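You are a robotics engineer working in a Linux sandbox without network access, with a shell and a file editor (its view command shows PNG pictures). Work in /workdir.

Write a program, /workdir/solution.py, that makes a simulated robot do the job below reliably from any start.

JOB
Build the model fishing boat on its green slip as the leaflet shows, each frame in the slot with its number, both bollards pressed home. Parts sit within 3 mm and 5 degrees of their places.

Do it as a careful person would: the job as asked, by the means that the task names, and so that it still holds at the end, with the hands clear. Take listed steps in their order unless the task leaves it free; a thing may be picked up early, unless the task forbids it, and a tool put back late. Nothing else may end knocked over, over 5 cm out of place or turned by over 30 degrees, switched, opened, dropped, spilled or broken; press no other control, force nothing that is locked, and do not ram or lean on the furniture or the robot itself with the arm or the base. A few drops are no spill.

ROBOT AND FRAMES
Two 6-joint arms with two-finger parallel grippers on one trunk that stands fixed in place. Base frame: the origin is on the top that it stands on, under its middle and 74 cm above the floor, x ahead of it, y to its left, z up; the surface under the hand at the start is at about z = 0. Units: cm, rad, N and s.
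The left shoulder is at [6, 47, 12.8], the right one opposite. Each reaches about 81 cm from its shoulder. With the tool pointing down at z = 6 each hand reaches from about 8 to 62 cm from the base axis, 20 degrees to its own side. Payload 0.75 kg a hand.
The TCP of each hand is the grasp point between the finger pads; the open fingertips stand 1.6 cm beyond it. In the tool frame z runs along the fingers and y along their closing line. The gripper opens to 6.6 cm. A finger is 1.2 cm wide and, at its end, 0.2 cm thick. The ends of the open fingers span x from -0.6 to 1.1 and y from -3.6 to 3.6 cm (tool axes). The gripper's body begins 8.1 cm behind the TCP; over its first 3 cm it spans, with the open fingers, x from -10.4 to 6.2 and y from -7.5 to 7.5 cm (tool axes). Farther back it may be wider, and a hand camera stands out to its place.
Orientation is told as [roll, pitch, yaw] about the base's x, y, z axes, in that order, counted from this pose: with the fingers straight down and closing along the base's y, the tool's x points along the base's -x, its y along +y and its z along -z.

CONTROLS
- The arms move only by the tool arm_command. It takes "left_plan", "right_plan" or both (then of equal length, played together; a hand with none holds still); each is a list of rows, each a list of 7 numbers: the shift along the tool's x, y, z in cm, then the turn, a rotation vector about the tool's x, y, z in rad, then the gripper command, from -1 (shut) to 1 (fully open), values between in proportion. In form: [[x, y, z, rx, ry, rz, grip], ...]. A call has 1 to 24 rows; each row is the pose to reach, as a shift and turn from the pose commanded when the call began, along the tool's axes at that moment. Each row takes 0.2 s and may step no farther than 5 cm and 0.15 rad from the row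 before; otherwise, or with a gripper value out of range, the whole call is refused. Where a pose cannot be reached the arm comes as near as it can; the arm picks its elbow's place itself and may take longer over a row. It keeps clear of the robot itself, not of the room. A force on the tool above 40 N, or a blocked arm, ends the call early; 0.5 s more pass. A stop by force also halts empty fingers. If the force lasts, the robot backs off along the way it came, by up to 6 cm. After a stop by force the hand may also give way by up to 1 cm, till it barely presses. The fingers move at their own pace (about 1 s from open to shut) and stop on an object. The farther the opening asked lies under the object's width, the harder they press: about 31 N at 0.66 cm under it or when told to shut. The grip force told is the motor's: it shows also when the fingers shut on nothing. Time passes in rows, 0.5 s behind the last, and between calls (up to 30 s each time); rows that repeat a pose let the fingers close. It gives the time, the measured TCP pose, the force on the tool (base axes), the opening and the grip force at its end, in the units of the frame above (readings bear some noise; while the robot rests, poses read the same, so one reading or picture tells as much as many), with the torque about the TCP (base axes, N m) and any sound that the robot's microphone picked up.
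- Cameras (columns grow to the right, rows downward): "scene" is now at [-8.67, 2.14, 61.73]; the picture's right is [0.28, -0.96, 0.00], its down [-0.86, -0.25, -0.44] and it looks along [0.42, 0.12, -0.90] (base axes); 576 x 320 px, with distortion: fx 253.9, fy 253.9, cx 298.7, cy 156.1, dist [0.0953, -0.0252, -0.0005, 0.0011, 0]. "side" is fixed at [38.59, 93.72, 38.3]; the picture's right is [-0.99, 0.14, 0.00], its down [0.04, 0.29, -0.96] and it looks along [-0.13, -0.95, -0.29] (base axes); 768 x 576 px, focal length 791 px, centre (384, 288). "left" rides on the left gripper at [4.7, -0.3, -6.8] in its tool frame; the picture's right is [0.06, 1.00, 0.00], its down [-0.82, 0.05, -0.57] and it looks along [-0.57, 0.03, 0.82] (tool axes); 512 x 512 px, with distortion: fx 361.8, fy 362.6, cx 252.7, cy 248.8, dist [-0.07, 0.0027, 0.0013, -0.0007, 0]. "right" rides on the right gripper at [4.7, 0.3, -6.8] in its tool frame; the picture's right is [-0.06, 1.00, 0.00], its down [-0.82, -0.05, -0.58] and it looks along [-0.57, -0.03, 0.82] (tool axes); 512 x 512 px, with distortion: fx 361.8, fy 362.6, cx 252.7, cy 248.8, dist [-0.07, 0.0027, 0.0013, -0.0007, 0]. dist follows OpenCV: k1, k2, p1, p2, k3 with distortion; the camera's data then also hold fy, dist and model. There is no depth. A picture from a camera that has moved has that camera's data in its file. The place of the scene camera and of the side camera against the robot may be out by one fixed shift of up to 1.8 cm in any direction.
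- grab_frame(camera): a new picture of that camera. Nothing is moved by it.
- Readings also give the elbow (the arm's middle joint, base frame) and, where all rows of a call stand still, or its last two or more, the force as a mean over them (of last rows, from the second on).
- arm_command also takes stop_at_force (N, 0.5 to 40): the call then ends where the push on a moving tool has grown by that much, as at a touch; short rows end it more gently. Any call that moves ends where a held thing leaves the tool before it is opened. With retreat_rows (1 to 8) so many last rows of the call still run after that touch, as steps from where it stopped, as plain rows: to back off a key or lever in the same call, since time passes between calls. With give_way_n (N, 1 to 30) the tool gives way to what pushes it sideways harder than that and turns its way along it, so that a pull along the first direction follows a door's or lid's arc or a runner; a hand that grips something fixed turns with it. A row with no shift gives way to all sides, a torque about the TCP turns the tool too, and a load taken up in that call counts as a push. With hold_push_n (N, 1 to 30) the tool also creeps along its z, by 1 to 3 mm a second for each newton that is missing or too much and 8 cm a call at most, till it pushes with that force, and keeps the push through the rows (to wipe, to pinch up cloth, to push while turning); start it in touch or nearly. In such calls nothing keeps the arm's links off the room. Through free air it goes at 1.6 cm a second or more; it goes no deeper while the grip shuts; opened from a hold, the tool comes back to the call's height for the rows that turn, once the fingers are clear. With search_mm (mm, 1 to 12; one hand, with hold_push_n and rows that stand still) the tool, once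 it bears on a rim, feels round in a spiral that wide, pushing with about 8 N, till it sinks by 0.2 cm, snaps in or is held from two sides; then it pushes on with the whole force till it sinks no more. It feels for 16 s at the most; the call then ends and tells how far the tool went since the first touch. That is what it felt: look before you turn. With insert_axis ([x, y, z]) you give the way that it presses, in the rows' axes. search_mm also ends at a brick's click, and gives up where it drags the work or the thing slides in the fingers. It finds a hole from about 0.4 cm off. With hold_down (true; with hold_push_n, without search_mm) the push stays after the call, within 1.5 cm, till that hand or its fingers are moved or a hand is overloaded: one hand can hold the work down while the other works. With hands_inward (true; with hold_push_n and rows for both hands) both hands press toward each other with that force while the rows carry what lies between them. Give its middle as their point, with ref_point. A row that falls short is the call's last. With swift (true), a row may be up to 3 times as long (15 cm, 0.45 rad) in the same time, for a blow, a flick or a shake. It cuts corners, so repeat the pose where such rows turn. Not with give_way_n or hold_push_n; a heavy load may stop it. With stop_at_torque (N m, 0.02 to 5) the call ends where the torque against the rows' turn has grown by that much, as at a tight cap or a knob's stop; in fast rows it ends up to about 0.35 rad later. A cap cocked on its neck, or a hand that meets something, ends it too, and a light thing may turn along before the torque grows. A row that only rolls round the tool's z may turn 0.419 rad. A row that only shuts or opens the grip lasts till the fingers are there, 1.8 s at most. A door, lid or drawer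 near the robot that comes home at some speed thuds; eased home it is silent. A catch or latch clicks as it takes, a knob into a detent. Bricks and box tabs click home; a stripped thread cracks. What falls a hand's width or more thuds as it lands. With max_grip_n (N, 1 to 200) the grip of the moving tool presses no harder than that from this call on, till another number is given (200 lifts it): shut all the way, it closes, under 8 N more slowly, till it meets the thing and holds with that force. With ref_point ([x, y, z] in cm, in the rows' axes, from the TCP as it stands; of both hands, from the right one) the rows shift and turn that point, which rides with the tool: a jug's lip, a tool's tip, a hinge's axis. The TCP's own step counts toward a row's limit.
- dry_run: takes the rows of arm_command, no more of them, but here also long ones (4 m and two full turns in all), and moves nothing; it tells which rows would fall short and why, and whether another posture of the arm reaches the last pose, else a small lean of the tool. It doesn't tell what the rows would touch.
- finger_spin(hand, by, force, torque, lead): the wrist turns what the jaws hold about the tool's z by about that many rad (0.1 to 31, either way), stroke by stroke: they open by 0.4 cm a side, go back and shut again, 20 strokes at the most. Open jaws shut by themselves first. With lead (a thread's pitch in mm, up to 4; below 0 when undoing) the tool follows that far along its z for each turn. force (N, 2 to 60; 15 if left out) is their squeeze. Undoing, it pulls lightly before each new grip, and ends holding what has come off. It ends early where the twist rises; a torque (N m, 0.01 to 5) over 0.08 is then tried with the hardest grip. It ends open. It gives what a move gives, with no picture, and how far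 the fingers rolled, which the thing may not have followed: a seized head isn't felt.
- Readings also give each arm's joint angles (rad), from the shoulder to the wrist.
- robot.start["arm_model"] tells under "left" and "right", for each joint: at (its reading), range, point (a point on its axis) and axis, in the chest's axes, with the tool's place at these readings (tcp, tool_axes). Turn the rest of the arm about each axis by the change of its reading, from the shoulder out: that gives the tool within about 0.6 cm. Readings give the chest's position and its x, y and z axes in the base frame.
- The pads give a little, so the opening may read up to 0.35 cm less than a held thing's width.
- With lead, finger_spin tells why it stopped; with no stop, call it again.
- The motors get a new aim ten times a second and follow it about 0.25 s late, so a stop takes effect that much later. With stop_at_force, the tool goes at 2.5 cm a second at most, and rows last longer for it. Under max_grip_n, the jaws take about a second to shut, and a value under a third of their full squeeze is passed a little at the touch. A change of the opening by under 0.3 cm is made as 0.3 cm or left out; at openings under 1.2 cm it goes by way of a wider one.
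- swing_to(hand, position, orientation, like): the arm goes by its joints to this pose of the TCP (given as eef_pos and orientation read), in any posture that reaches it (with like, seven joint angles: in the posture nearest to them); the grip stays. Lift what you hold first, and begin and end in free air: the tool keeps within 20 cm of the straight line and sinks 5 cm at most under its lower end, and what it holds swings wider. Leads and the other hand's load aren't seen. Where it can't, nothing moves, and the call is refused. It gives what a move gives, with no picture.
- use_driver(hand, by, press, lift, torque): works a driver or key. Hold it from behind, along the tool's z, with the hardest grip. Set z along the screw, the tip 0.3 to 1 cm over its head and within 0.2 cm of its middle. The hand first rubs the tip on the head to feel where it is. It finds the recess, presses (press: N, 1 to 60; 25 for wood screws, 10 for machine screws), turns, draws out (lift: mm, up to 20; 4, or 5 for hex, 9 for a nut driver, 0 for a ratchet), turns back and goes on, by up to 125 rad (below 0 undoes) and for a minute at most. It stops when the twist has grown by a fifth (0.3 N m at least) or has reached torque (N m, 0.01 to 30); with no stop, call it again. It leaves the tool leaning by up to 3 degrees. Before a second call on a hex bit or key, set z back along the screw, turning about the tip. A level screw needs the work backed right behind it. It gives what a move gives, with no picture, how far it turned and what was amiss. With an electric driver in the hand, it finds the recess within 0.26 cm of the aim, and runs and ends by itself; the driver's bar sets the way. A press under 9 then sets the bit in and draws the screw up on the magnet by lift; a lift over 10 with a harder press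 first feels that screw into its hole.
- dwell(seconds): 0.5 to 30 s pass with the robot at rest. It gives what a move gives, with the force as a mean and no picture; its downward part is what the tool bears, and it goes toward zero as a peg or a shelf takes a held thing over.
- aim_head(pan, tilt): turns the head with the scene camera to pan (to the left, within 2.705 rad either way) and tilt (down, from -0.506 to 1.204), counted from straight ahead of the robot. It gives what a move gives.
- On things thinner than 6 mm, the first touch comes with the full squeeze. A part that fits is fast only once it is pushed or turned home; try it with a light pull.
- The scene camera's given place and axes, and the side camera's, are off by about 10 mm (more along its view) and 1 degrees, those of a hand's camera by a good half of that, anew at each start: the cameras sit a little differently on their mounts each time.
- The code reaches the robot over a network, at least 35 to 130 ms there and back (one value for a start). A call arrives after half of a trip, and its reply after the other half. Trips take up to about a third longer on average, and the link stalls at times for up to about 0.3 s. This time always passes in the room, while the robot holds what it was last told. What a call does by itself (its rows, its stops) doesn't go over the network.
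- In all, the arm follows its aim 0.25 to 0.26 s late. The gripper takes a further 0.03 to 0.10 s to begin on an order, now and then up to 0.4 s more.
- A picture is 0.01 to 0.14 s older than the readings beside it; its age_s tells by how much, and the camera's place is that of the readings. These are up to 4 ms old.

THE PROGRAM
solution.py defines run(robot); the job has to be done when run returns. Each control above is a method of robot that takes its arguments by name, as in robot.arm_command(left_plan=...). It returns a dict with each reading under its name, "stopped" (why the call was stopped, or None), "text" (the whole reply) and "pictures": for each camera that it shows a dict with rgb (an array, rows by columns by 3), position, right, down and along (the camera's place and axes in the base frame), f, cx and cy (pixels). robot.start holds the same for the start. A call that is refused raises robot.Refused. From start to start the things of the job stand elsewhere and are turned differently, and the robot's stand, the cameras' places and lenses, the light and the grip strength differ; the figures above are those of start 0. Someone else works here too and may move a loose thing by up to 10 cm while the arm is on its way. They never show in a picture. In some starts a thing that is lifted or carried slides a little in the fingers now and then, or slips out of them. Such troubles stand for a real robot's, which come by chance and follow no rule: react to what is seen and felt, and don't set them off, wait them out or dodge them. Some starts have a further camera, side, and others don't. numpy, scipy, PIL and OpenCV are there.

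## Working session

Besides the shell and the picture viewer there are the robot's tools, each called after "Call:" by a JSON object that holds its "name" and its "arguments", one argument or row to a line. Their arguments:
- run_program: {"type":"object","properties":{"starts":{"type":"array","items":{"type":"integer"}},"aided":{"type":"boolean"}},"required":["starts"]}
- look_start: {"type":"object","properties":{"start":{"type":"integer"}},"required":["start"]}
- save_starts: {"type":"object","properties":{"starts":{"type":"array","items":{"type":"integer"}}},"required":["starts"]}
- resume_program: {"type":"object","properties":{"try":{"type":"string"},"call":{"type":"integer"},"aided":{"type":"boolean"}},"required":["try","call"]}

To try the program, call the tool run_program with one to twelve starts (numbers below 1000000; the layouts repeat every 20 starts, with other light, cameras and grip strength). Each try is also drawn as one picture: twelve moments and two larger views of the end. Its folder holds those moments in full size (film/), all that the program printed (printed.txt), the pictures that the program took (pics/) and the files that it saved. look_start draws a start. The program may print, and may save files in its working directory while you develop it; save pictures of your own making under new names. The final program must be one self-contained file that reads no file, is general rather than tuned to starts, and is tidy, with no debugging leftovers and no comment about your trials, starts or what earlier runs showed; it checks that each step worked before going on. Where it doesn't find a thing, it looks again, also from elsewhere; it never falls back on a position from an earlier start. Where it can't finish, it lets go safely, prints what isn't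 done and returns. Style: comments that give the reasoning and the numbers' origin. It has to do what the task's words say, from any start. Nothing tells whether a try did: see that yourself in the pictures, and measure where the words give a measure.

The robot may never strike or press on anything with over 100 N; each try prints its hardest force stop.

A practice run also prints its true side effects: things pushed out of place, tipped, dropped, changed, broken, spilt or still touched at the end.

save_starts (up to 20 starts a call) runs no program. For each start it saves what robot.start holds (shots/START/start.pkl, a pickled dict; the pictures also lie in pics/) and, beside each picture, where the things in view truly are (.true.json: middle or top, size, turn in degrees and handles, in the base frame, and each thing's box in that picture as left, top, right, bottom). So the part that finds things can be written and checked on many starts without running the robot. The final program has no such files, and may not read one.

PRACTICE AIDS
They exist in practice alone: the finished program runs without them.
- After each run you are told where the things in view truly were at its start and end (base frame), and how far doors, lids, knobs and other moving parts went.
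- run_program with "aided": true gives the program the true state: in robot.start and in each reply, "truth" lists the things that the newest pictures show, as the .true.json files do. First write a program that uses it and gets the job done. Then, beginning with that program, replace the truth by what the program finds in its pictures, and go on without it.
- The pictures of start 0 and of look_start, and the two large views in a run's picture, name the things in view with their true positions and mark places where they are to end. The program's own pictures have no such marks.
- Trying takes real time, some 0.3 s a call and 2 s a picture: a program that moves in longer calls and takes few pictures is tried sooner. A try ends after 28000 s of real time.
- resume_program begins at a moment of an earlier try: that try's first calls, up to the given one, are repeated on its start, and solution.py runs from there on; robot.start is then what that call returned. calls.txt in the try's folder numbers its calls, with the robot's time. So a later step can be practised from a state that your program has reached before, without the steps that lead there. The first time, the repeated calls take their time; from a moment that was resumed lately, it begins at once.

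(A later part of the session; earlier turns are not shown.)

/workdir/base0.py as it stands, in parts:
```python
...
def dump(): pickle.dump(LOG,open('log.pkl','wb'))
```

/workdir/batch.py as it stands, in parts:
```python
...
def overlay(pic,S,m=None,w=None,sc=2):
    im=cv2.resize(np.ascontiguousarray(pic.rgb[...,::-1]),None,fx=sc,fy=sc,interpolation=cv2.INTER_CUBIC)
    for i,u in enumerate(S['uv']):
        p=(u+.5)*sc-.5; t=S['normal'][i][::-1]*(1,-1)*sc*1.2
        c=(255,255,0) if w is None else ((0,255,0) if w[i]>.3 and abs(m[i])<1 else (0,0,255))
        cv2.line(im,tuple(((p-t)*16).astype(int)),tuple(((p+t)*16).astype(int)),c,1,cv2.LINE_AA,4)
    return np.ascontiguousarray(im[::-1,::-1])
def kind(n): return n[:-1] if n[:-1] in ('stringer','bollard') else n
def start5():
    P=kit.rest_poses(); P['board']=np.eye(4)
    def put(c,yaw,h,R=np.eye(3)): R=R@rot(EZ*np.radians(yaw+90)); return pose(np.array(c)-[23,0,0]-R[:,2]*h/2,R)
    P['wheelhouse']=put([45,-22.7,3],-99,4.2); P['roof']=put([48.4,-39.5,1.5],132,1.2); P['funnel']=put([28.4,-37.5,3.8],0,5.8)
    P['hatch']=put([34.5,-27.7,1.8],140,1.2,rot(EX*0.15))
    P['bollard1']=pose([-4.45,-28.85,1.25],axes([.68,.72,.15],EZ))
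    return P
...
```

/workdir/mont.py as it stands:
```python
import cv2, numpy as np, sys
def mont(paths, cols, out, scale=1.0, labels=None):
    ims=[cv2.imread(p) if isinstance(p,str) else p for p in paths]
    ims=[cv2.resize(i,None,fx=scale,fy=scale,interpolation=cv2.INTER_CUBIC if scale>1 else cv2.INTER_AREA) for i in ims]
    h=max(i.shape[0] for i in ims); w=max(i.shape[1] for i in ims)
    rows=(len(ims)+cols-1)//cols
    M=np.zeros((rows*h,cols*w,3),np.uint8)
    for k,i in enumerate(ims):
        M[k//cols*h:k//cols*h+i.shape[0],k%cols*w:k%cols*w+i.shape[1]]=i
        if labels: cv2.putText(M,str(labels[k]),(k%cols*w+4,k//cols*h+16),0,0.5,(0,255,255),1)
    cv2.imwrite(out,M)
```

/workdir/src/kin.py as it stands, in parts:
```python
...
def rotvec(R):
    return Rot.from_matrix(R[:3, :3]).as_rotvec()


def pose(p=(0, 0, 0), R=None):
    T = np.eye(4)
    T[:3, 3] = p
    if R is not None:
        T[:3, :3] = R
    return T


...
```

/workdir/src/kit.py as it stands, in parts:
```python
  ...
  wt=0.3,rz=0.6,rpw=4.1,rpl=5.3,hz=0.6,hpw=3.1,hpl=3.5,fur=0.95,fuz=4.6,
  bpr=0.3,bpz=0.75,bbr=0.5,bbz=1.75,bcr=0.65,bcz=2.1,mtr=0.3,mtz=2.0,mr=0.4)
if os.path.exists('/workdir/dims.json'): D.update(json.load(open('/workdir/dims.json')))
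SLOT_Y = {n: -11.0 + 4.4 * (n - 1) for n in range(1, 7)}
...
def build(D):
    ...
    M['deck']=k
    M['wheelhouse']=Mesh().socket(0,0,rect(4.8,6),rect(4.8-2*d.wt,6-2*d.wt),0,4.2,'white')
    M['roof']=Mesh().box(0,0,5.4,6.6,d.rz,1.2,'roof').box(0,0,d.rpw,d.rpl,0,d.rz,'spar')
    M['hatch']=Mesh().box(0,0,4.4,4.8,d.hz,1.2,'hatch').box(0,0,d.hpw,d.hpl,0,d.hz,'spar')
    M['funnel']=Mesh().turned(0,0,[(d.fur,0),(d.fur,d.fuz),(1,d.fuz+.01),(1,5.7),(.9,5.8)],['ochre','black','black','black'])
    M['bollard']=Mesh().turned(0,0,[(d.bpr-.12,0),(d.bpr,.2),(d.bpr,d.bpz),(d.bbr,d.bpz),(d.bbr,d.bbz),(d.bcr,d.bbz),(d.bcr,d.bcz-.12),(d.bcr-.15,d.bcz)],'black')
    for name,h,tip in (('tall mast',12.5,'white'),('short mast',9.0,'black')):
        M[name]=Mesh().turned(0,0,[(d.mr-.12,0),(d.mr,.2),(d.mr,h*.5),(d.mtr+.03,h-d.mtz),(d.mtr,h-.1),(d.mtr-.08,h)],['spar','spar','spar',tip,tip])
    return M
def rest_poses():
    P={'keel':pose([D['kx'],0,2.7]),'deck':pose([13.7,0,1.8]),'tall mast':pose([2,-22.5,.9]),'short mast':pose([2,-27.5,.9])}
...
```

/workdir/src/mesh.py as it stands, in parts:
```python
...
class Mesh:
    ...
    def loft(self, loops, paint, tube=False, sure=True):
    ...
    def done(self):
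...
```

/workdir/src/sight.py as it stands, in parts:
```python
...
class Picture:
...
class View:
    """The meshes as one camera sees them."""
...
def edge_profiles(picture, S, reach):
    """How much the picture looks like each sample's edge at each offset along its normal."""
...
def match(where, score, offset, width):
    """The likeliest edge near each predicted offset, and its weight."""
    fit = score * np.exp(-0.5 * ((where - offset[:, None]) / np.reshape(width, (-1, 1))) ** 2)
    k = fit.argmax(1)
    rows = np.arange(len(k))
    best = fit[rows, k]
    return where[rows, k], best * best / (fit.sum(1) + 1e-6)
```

View /workdir/v/a.png

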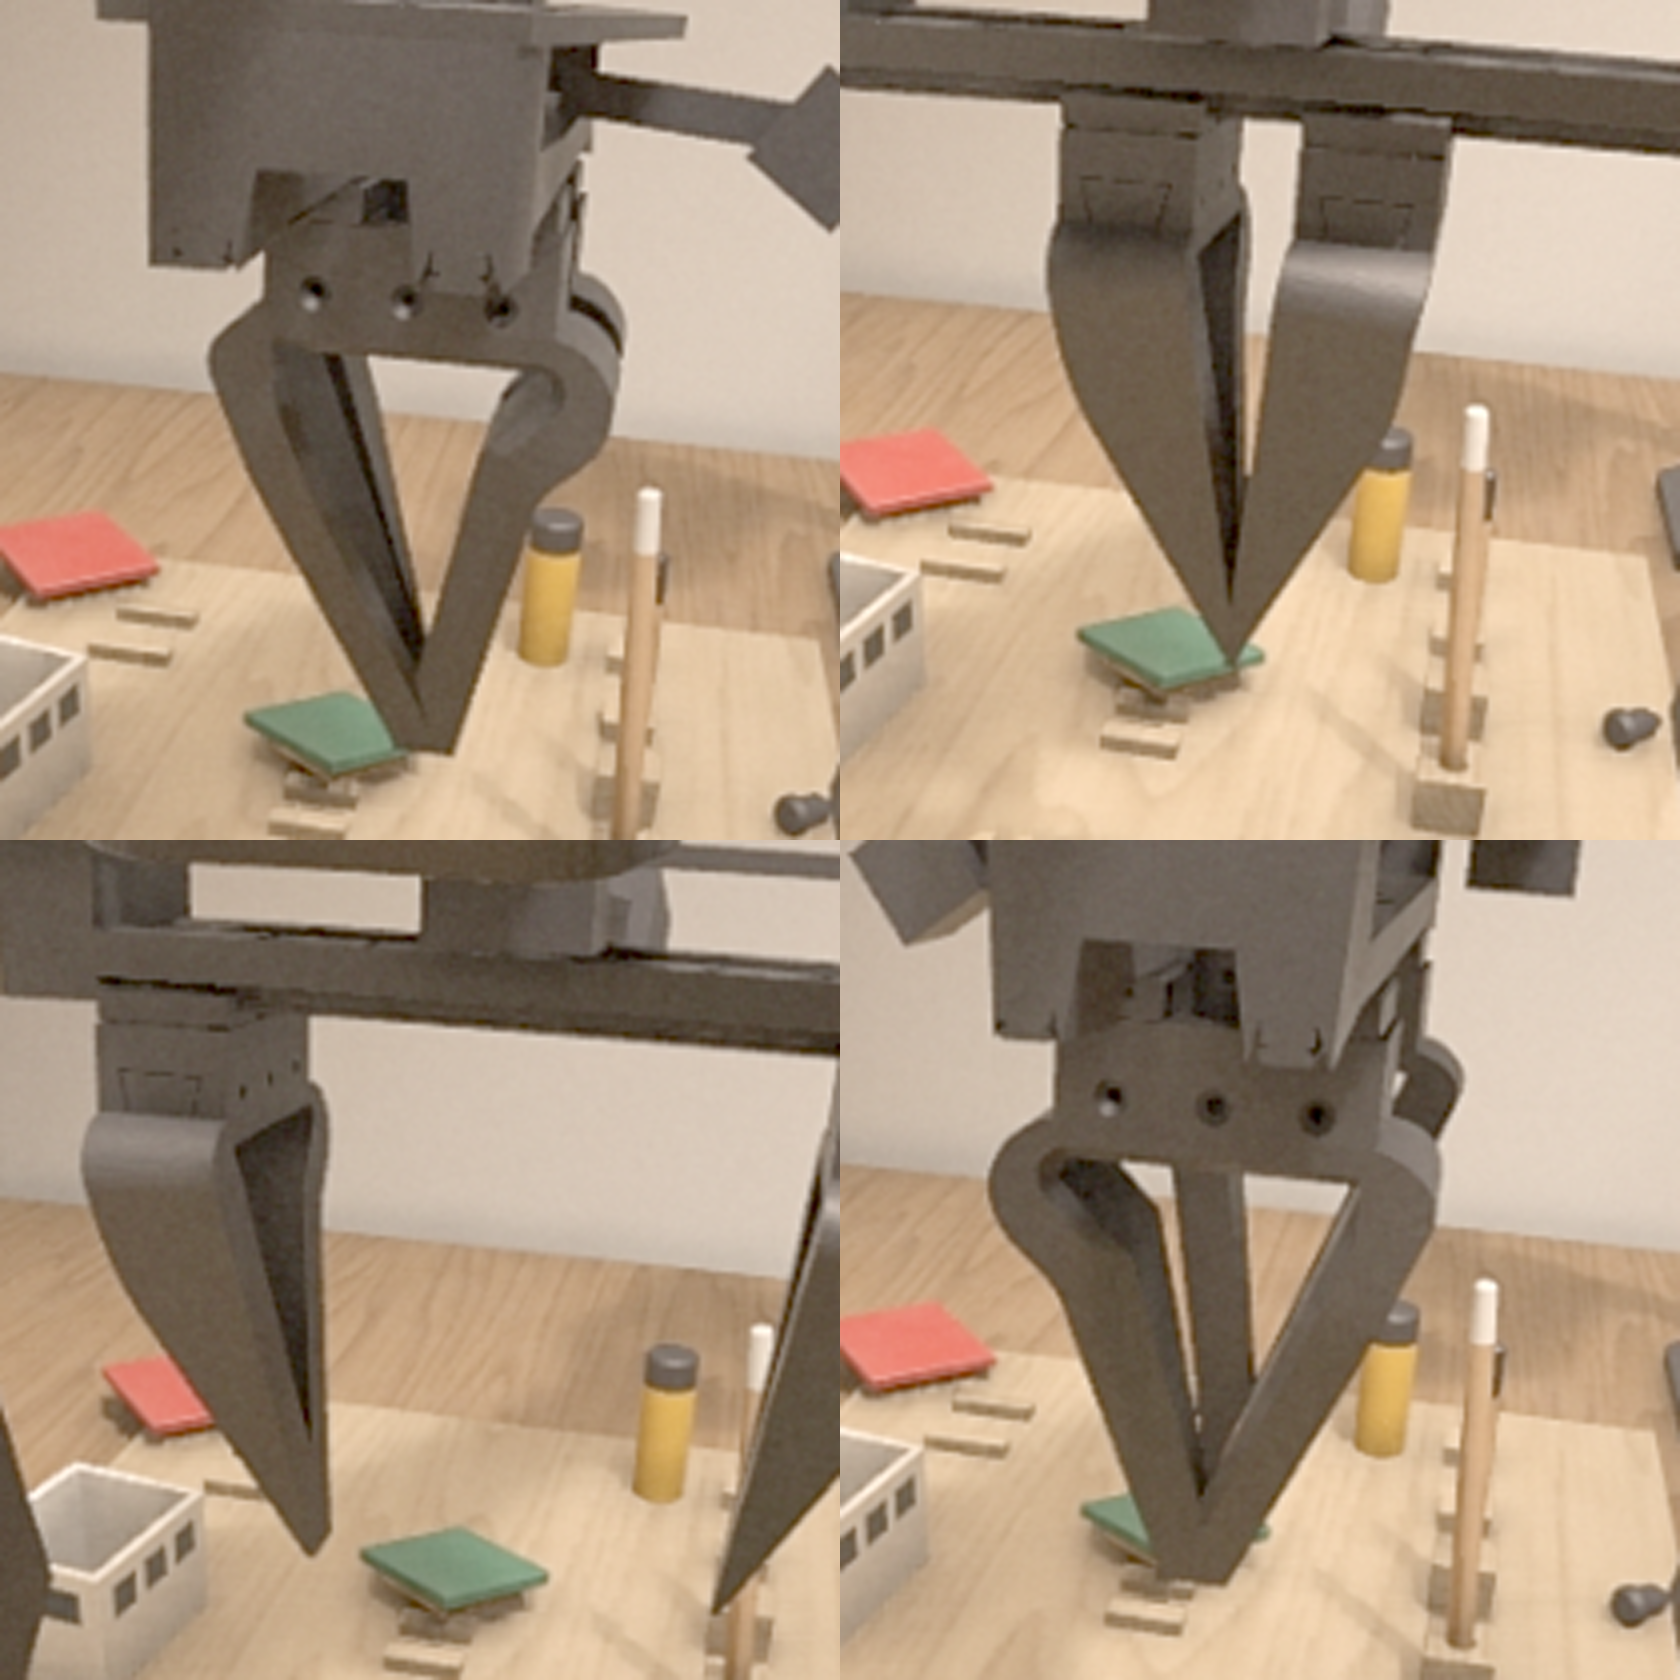

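```bash
cd /workdir && python3 - <<'EOF'
s=open('src/kit.py').read()
s=s.replace("mtr=0.3,mtz=2.0,mr=0.4)","""mtr=0.3,mtz=2.0,mr=0.4,
  ga0=-0.45,gb0=0.55,go0=0.06,gz1=-2.6,ga1=-2.1,gb1=1.95,gi1=0.28,go1=2.0,gz2=-3.9,ga2=-2.6,gb2=2.9,gi2=0.36,go2=2.4,gz3=-4.8,ga3=-2.75,gb3=3.05,gi3=0.42,go3=2.5,ga4=-2.1,gb4=2.3,gi4=0.5,go4=2.5)""")
s=s.replace("    return M\n","""    sec=[(1.6,d.ga0,d.gb0,0,d.go0),(d.gz1,d.ga1,d.gb1,d.gi1,d.go1),(d.gz2,d.ga2,d.gb2,d.gi2,d.go2),(d.gz3,d.ga3,d.gb3,d.gi3,d.go3),(-5.8,d.ga4,d.gb4,d.gi4,d.go4),(-8.1,d.ga4,d.gb4,d.gi4,d.go4)]
    for name,s in (('finger+',1),('finger-',-1)):
        M[name]=Mesh().loft([[(a,s*i,z),(b,s*i,z),(b,s*o,z),(a,s*o,z)] for z,a,b,i,o in sec],'robot')
    return M
""")
open('src/kit.py','w').write(s)
EOF
cat > fit.py <<'EOF'
import sys,pickle,cv2,numpy as np,time,json,os
sys.path.insert(0,'src')
from sight import *
import kit
from mont import mont
from batch import overlay,kind,start5
def tw(A,B):
    D=B@inv(A); w=rotvec(D); return np.r_[D[:3,3],w]
class Fit:
    """poses: name->[T,T0,sigma6]; scene(k,P)->(camera,[(name,mesh,T)]), deps(k)-> pose names"""
    def __init__(s,pics,scene,deps,poses,free,sig=0.2):
        s.pics,s.scene,s.deps,s.free,s.sig=pics,scene,deps,list(free),sig
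        s.P={n:T.copy() for n,(T,_) in poses.items()}; s.prior=poses; s.D=dict(kit.D); s.D0=dict(kit.D)
        s.ix={n:len(s.free)+6*i for i,n in enumerate(poses)}; s.n=len(s.free)+6*len(poses); s.skip=lambda k,name,S:False
    def meshes(s,deriv):
        s.M={k:m.done() for k,m in kit.build(s.D).items()}
        if deriv and not hasattr(s,'dV'):
            s.dV={k:[] for k in s.M}
            for i,f in enumerate(s.free):
                for k,m in kit.build({**s.D,f:s.D[f]+1e-3}).items():
                    d=(m.V-s.M[k].V)/1e-3
                    if np.abs(d).max()>1e-6: s.dV[k].append((i,d))
    def sample(s,k,spacing=4):
        cam,bodies=s.scene(k,s.P); v=View(s.pics[k],cam,[(n,s.M[m],T) for n,m,T in bodies]); return cam,bodies,v,v.sample(spacing)
    def step(s,width,dims=True,ks=None):
        s.meshes(dims); H=np.zeros((s.n,s.n)); g=np.zeros(s.n); tot=0; cnt=0; s.stat={}
        for k in ks or s.pics:
            cam,bodies,v,S=s.sample(k); wh,sc=edge_profiles(s.pics[k],S,int(2.5*width+2)); r,w=match(wh,sc,np.zeros(len(wh)),width)
            w=w/(1+(r/width)**2); J=np.zeros((len(r),s.n)); B={n:(m,T) for n,m,T in bodies}
            for n in s.deps(k):
                for a in range(6):
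                    e=np.zeros(6); e[a]=1e-5; c2,b2=s.scene(k,{**s.P,n:s.P[n]@pose(e[:3],rot(e[3:]))}); B2={n:T for n,m,T in b2}
                    tc=tw(cam,c2) if not np.array_equal(cam,c2) else np.zeros(6)
                    X=np.array([(tw(B[m][1],B2[m]) if not np.array_equal(B[m][1],B2[m]) else 0)-tc for m in v.names])/1e-5
                    J[:,s.ix[n]+a]=(S['twist']*X[S['owner']]).sum(1)
            for o,n in enumerate(v.names):
                sel=S['owner']==o; w[sel&s.skip(k,n,S)]=0
                if dims:
                    pull=S['twist'][sel,:3]@B[n][1][:3,:3]; e=S['ends'][sel]; t=S['t'][sel,None]
                    for i,d in s.dV[B[n][0]]: J[sel,i]=(pull*(d[e[:,0]]*(1-t)+d[e[:,1]]*t)).sum(1)
            c=np.flatnonzero(np.abs(J).max(0)>0); Jc=J[:,c]; W=w/(1.5*width)**2
            H[np.ix_(c,c)]+=Jc.T@(Jc*W[:,None]); g[c]+=Jc.T@(W*r); tot+=(w*r*r).sum(); cnt+=w.sum(); s.stat[k]=w.mean()
        for i,f in enumerate(s.free): H[i,i]+=1/s.sig**2; g[i]+=(s.D0[f]-s.D[f])/s.sig**2
        for n,(T0,sg) in s.prior.items():
            i=s.ix[n]; D=inv(s.P[n])@T0; sg=np.array(sg,float); H[range(i,i+6),range(i,i+6)]+=1/sg**2; g[i:i+6]+=np.r_[D[:3,3],rotvec(D)]/sg**2
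        dx=np.linalg.solve(H,g); s.cov=np.linalg.inv(H)
        if dims:
            for i,f in enumerate(s.free): s.D[f]+=dx[i]
        for n,i in s.ix.items(): s.P[n]=s.P[n]@pose(dx[i:i+3],rot(dx[i+3:i+6]))
        print('width',width,'rms %.3f'%np.sqrt(tot/cnt),'weight %.0f'%cnt,flush=True)
    def show(s,ks,cols=2,sc=.9,out='v/a.png'):
        s.meshes(False); ims=[]
        for k in ks:
            cam,bodies,v,S=s.sample(k,5); wh,scr=edge_profiles(s.pics[k],S,4); r,w=match(wh,scr,np.zeros(len(wh)),1.5); ims.append(overlay(s.pics[k],S,r,w))
        mont(ims,cols,out,sc,ks)
    def report(s):
        print(' '.join('%s=%.3f(%.0f)'%(f,s.D[f],1000*s.cov[i,i]**.5) for i,f in enumerate(s.free)))
    def save(s):
        old=json.load(open('dims.json')) if os.path.exists('dims.json') else {}
        json.dump({**old,**{f:round(float(s.D[f]),3) for f in s.free}},open('dims.json','w'))
def fingers(tag,T,w): return [(tag+n,'finger'+n,T@pose([0,s*w/2,0])) for n,s in (('+',1),('-',-1))]
EOF
cat > ffit.py <<'EOF'
from fit import *
log=pickle.load(open('runs/004_start5/log.pkl','rb'))
pics={k:Picture(log[k]['pic']) for k in range(13,41)}
B=pose([-23,0,0]); P0=start5()
poses={'left':(inv(log[20]['T'])@pics[20].told,[.5]*3+[.02]*3),'right':(inv(log[13]['T'])@pics[13].told,[.5]*3+[.02]*3),'other':(np.eye(4),[1]*3+[.05]*3)}
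poses['camA']=(B@pics[27].told,[1]*3+[.06]*3); poses['camB']=(B@pics[28].told,[1]*3+[.06]*3)
for k in range(27,41): poses[f'c{k}']=(np.eye(4),[.1]*3+[.005]*3); poses[f'o{k}']=(np.eye(4),[.02]*3+[.002]*3)
def scene(k,P):
    l=log[k]; h=l['hand']
    if k<27: return P[h],fingers('own',np.eye(4),l['w'])
    cam=P['camA' if k%2 else 'camB']@inv(pics[27 if k%2 else 28].told)@pics[k].told@P[f'c{k}']
    T0=pose(log[30]['other']['T'][:3,3]); O=B@T0@P['other']@inv(T0)@l['other']['T']@P[f'o{k}']
    return cam,fingers('own',cam@inv(P[h]),l['w'])+fingers('oth',O,l['other']['w'])+[(n,kind(n),P0[n]) for n in ('board','deck','keel','wheelhouse')]
deps=lambda k:[log[k]['hand']]+([] if k<27 else ['camA' if k%2 else 'camB',f'c{k}',f'o{k}','other'])
F=Fit(pics,scene,deps,poses,[k for k in kit.D if k[0]=='g'])
F.show([13,18,30,36]); pickle.dump(0,open('/tmp/x','wb'))
EOF
python3 ffit.py
```

```text
(no output)
```

View /workdir/v/a.png

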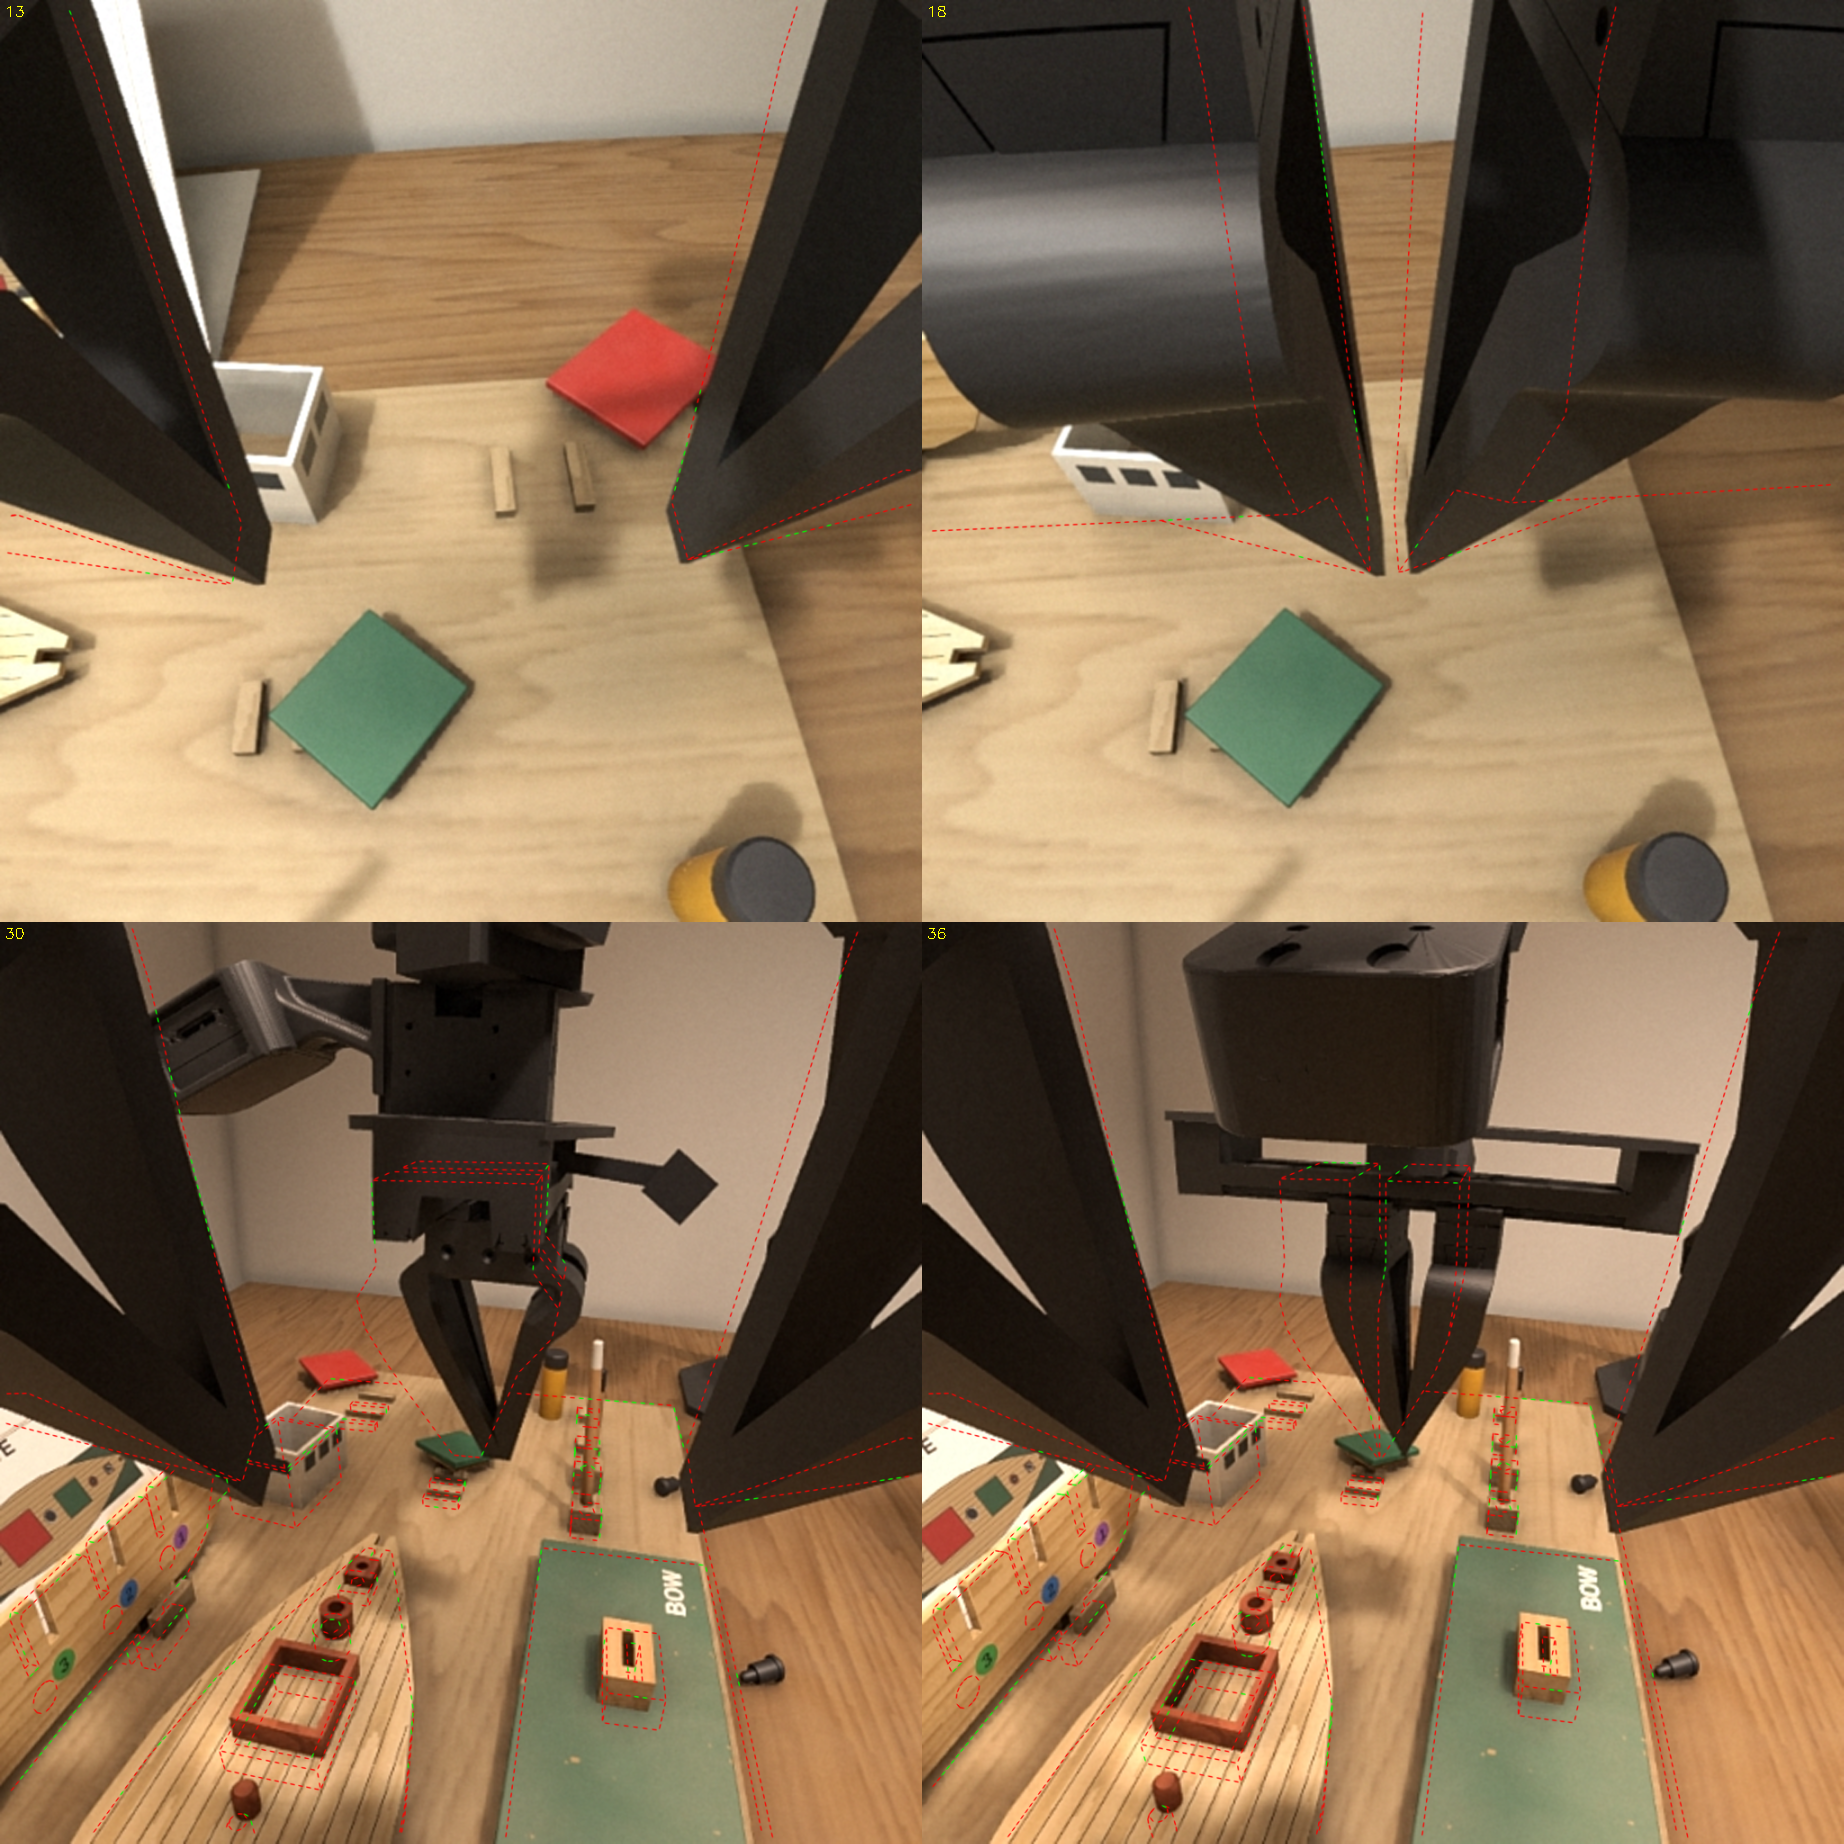

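```bash
cd /workdir && sed -i 's/  ga0=-0.45,.*$/  ga0=-0.45,gb0=0.45,go0=0.06,gz1=-2.6,ga1=-1.9,gb1=1.6,gi1=0.22,go1=1.8,gz2=-3.7,ga2=-2.3,gb2=2.4,gi2=0.3,go2=2.1,gz3=-4.6,ga3=-2.45,gb3=2.55,gi3=0.35,go3=2.2,ga4=-1.8,gb4=1.9,gi4=0.4,go4=2.2)/' src/kit.py && sed -i 's/(-5.8,d.ga4/(-5.4,d.ga4/; s/(-8.1,d.ga4/(-7.0,d.ga4/' src/kit.py && python3 - <<'EOF'
s=open('/workdir/ffit.py').read()
s=s[:s.index('F.show')]+"""
F.P['left']=F.P['left']@pose([0,0,-.7]); F.P['right']=F.P['right']@pose([0,0,-.8])
F.skip=lambda k,n,S:(n[:3]=='oth')|((n[:3]=='own')&((np.abs(S['expect']).max(1)<.9)&~S['unknown']))
for w in (14,10,8,6,4,3,2,2): F.step(w,False)
F.P['other']=pose([.7,0,0])
F.skip=lambda k,n,S:(n[:3] in('own','oth'))&(((np.abs(S['expect']).max(1)<.9)&~S['unknown'])|((n[:3]=='oth')&(S['P'][:,2]>21.5)))
for w in (8,6,4): F.step(w,False)
for w in (8,6,5,4,3,3,2,2,1.5,1,1,1): F.step(w)
F.report(); F.show([13,18,30,36]); F.save()
for n in ('left','right','other'):
    D=inv(poses[n][0])@F.P[n]; print(n,D[:3,3],rotvec(D),np.sqrt(np.diag(F.cov))[F.ix[n]:F.ix[n]+6])
pickle.dump(F.P,open('v/ffit.pkl','wb'))
"""
open('/workdir/ffit.py','w').write(s)
EOF
python3 ffit.py
```

```text
width 14 rms 6.234 weight 6069
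width 10 rms 3.445 weight 8308
width 8 rms 2.312 weight 9781
width 6 rms 1.665 weight 10927
width 4 rms 1.216 weight 11912
width 3 rms 1.011 weight 12180
width 2 rms 0.802 weight 11709
width 2 rms 0.793 weight 11791
width 8 rms 2.203 weight 10397
width 6 rms 1.716 weight 11455
width 4 rms 1.274 weight 12367
width 8 rms 2.156 weight 10719
width 6 rms 1.639 weight 12051
width 5 rms 1.404 weight 12757
width 4 rms 1.193 weight 13360
width 3 rms 0.991 weight 13752
width 3 rms 0.971 weight 13862
width 2 rms 0.779 weight 13429
width 2 rms 0.766 weight 13546
width 1.5 rms 0.650 weight 12624
width 1 rms 0.495 weight 10744
width 1 rms 0.484 weight 10896
width 1 rms 0.474 weight 11036
ga0=-0.332(26) gb0=0.637(26) go0=0.212(20) gz1=-2.749(37) ga1=-2.006(25) gb1=1.635(24) gi1=0.460(6) go1=1.905(24) gz2=-3.974(56) ga2=-2.436(33) gb2=2.502(41) gi2=0.570(8) go2=2.212(33) gz3=-4.988(23) ga3=-2.788(27) gb3=2.694(35) gi3=0.661(8) go3=2.328(27) ga4=-1.859(57) gb4=1.958(53) gi4=0.525(7) go4=2.414(30)
left [ 0.245 -0.018 -0.501] [-0.029 -0.01   0.023] [0.01  0.031 0.015 0.004 0.001 0.001]
right [ 0.289  0.167 -0.895] [ 0.013 -0.008 -0.009] [0.011 0.032 0.018 0.004 0.001 0.001]
other [ 0.41  -2.064 -0.336] [-0.001  0.009 -0.019] [0.021 0.073 0.041 0.007 0.004 0.004]
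```

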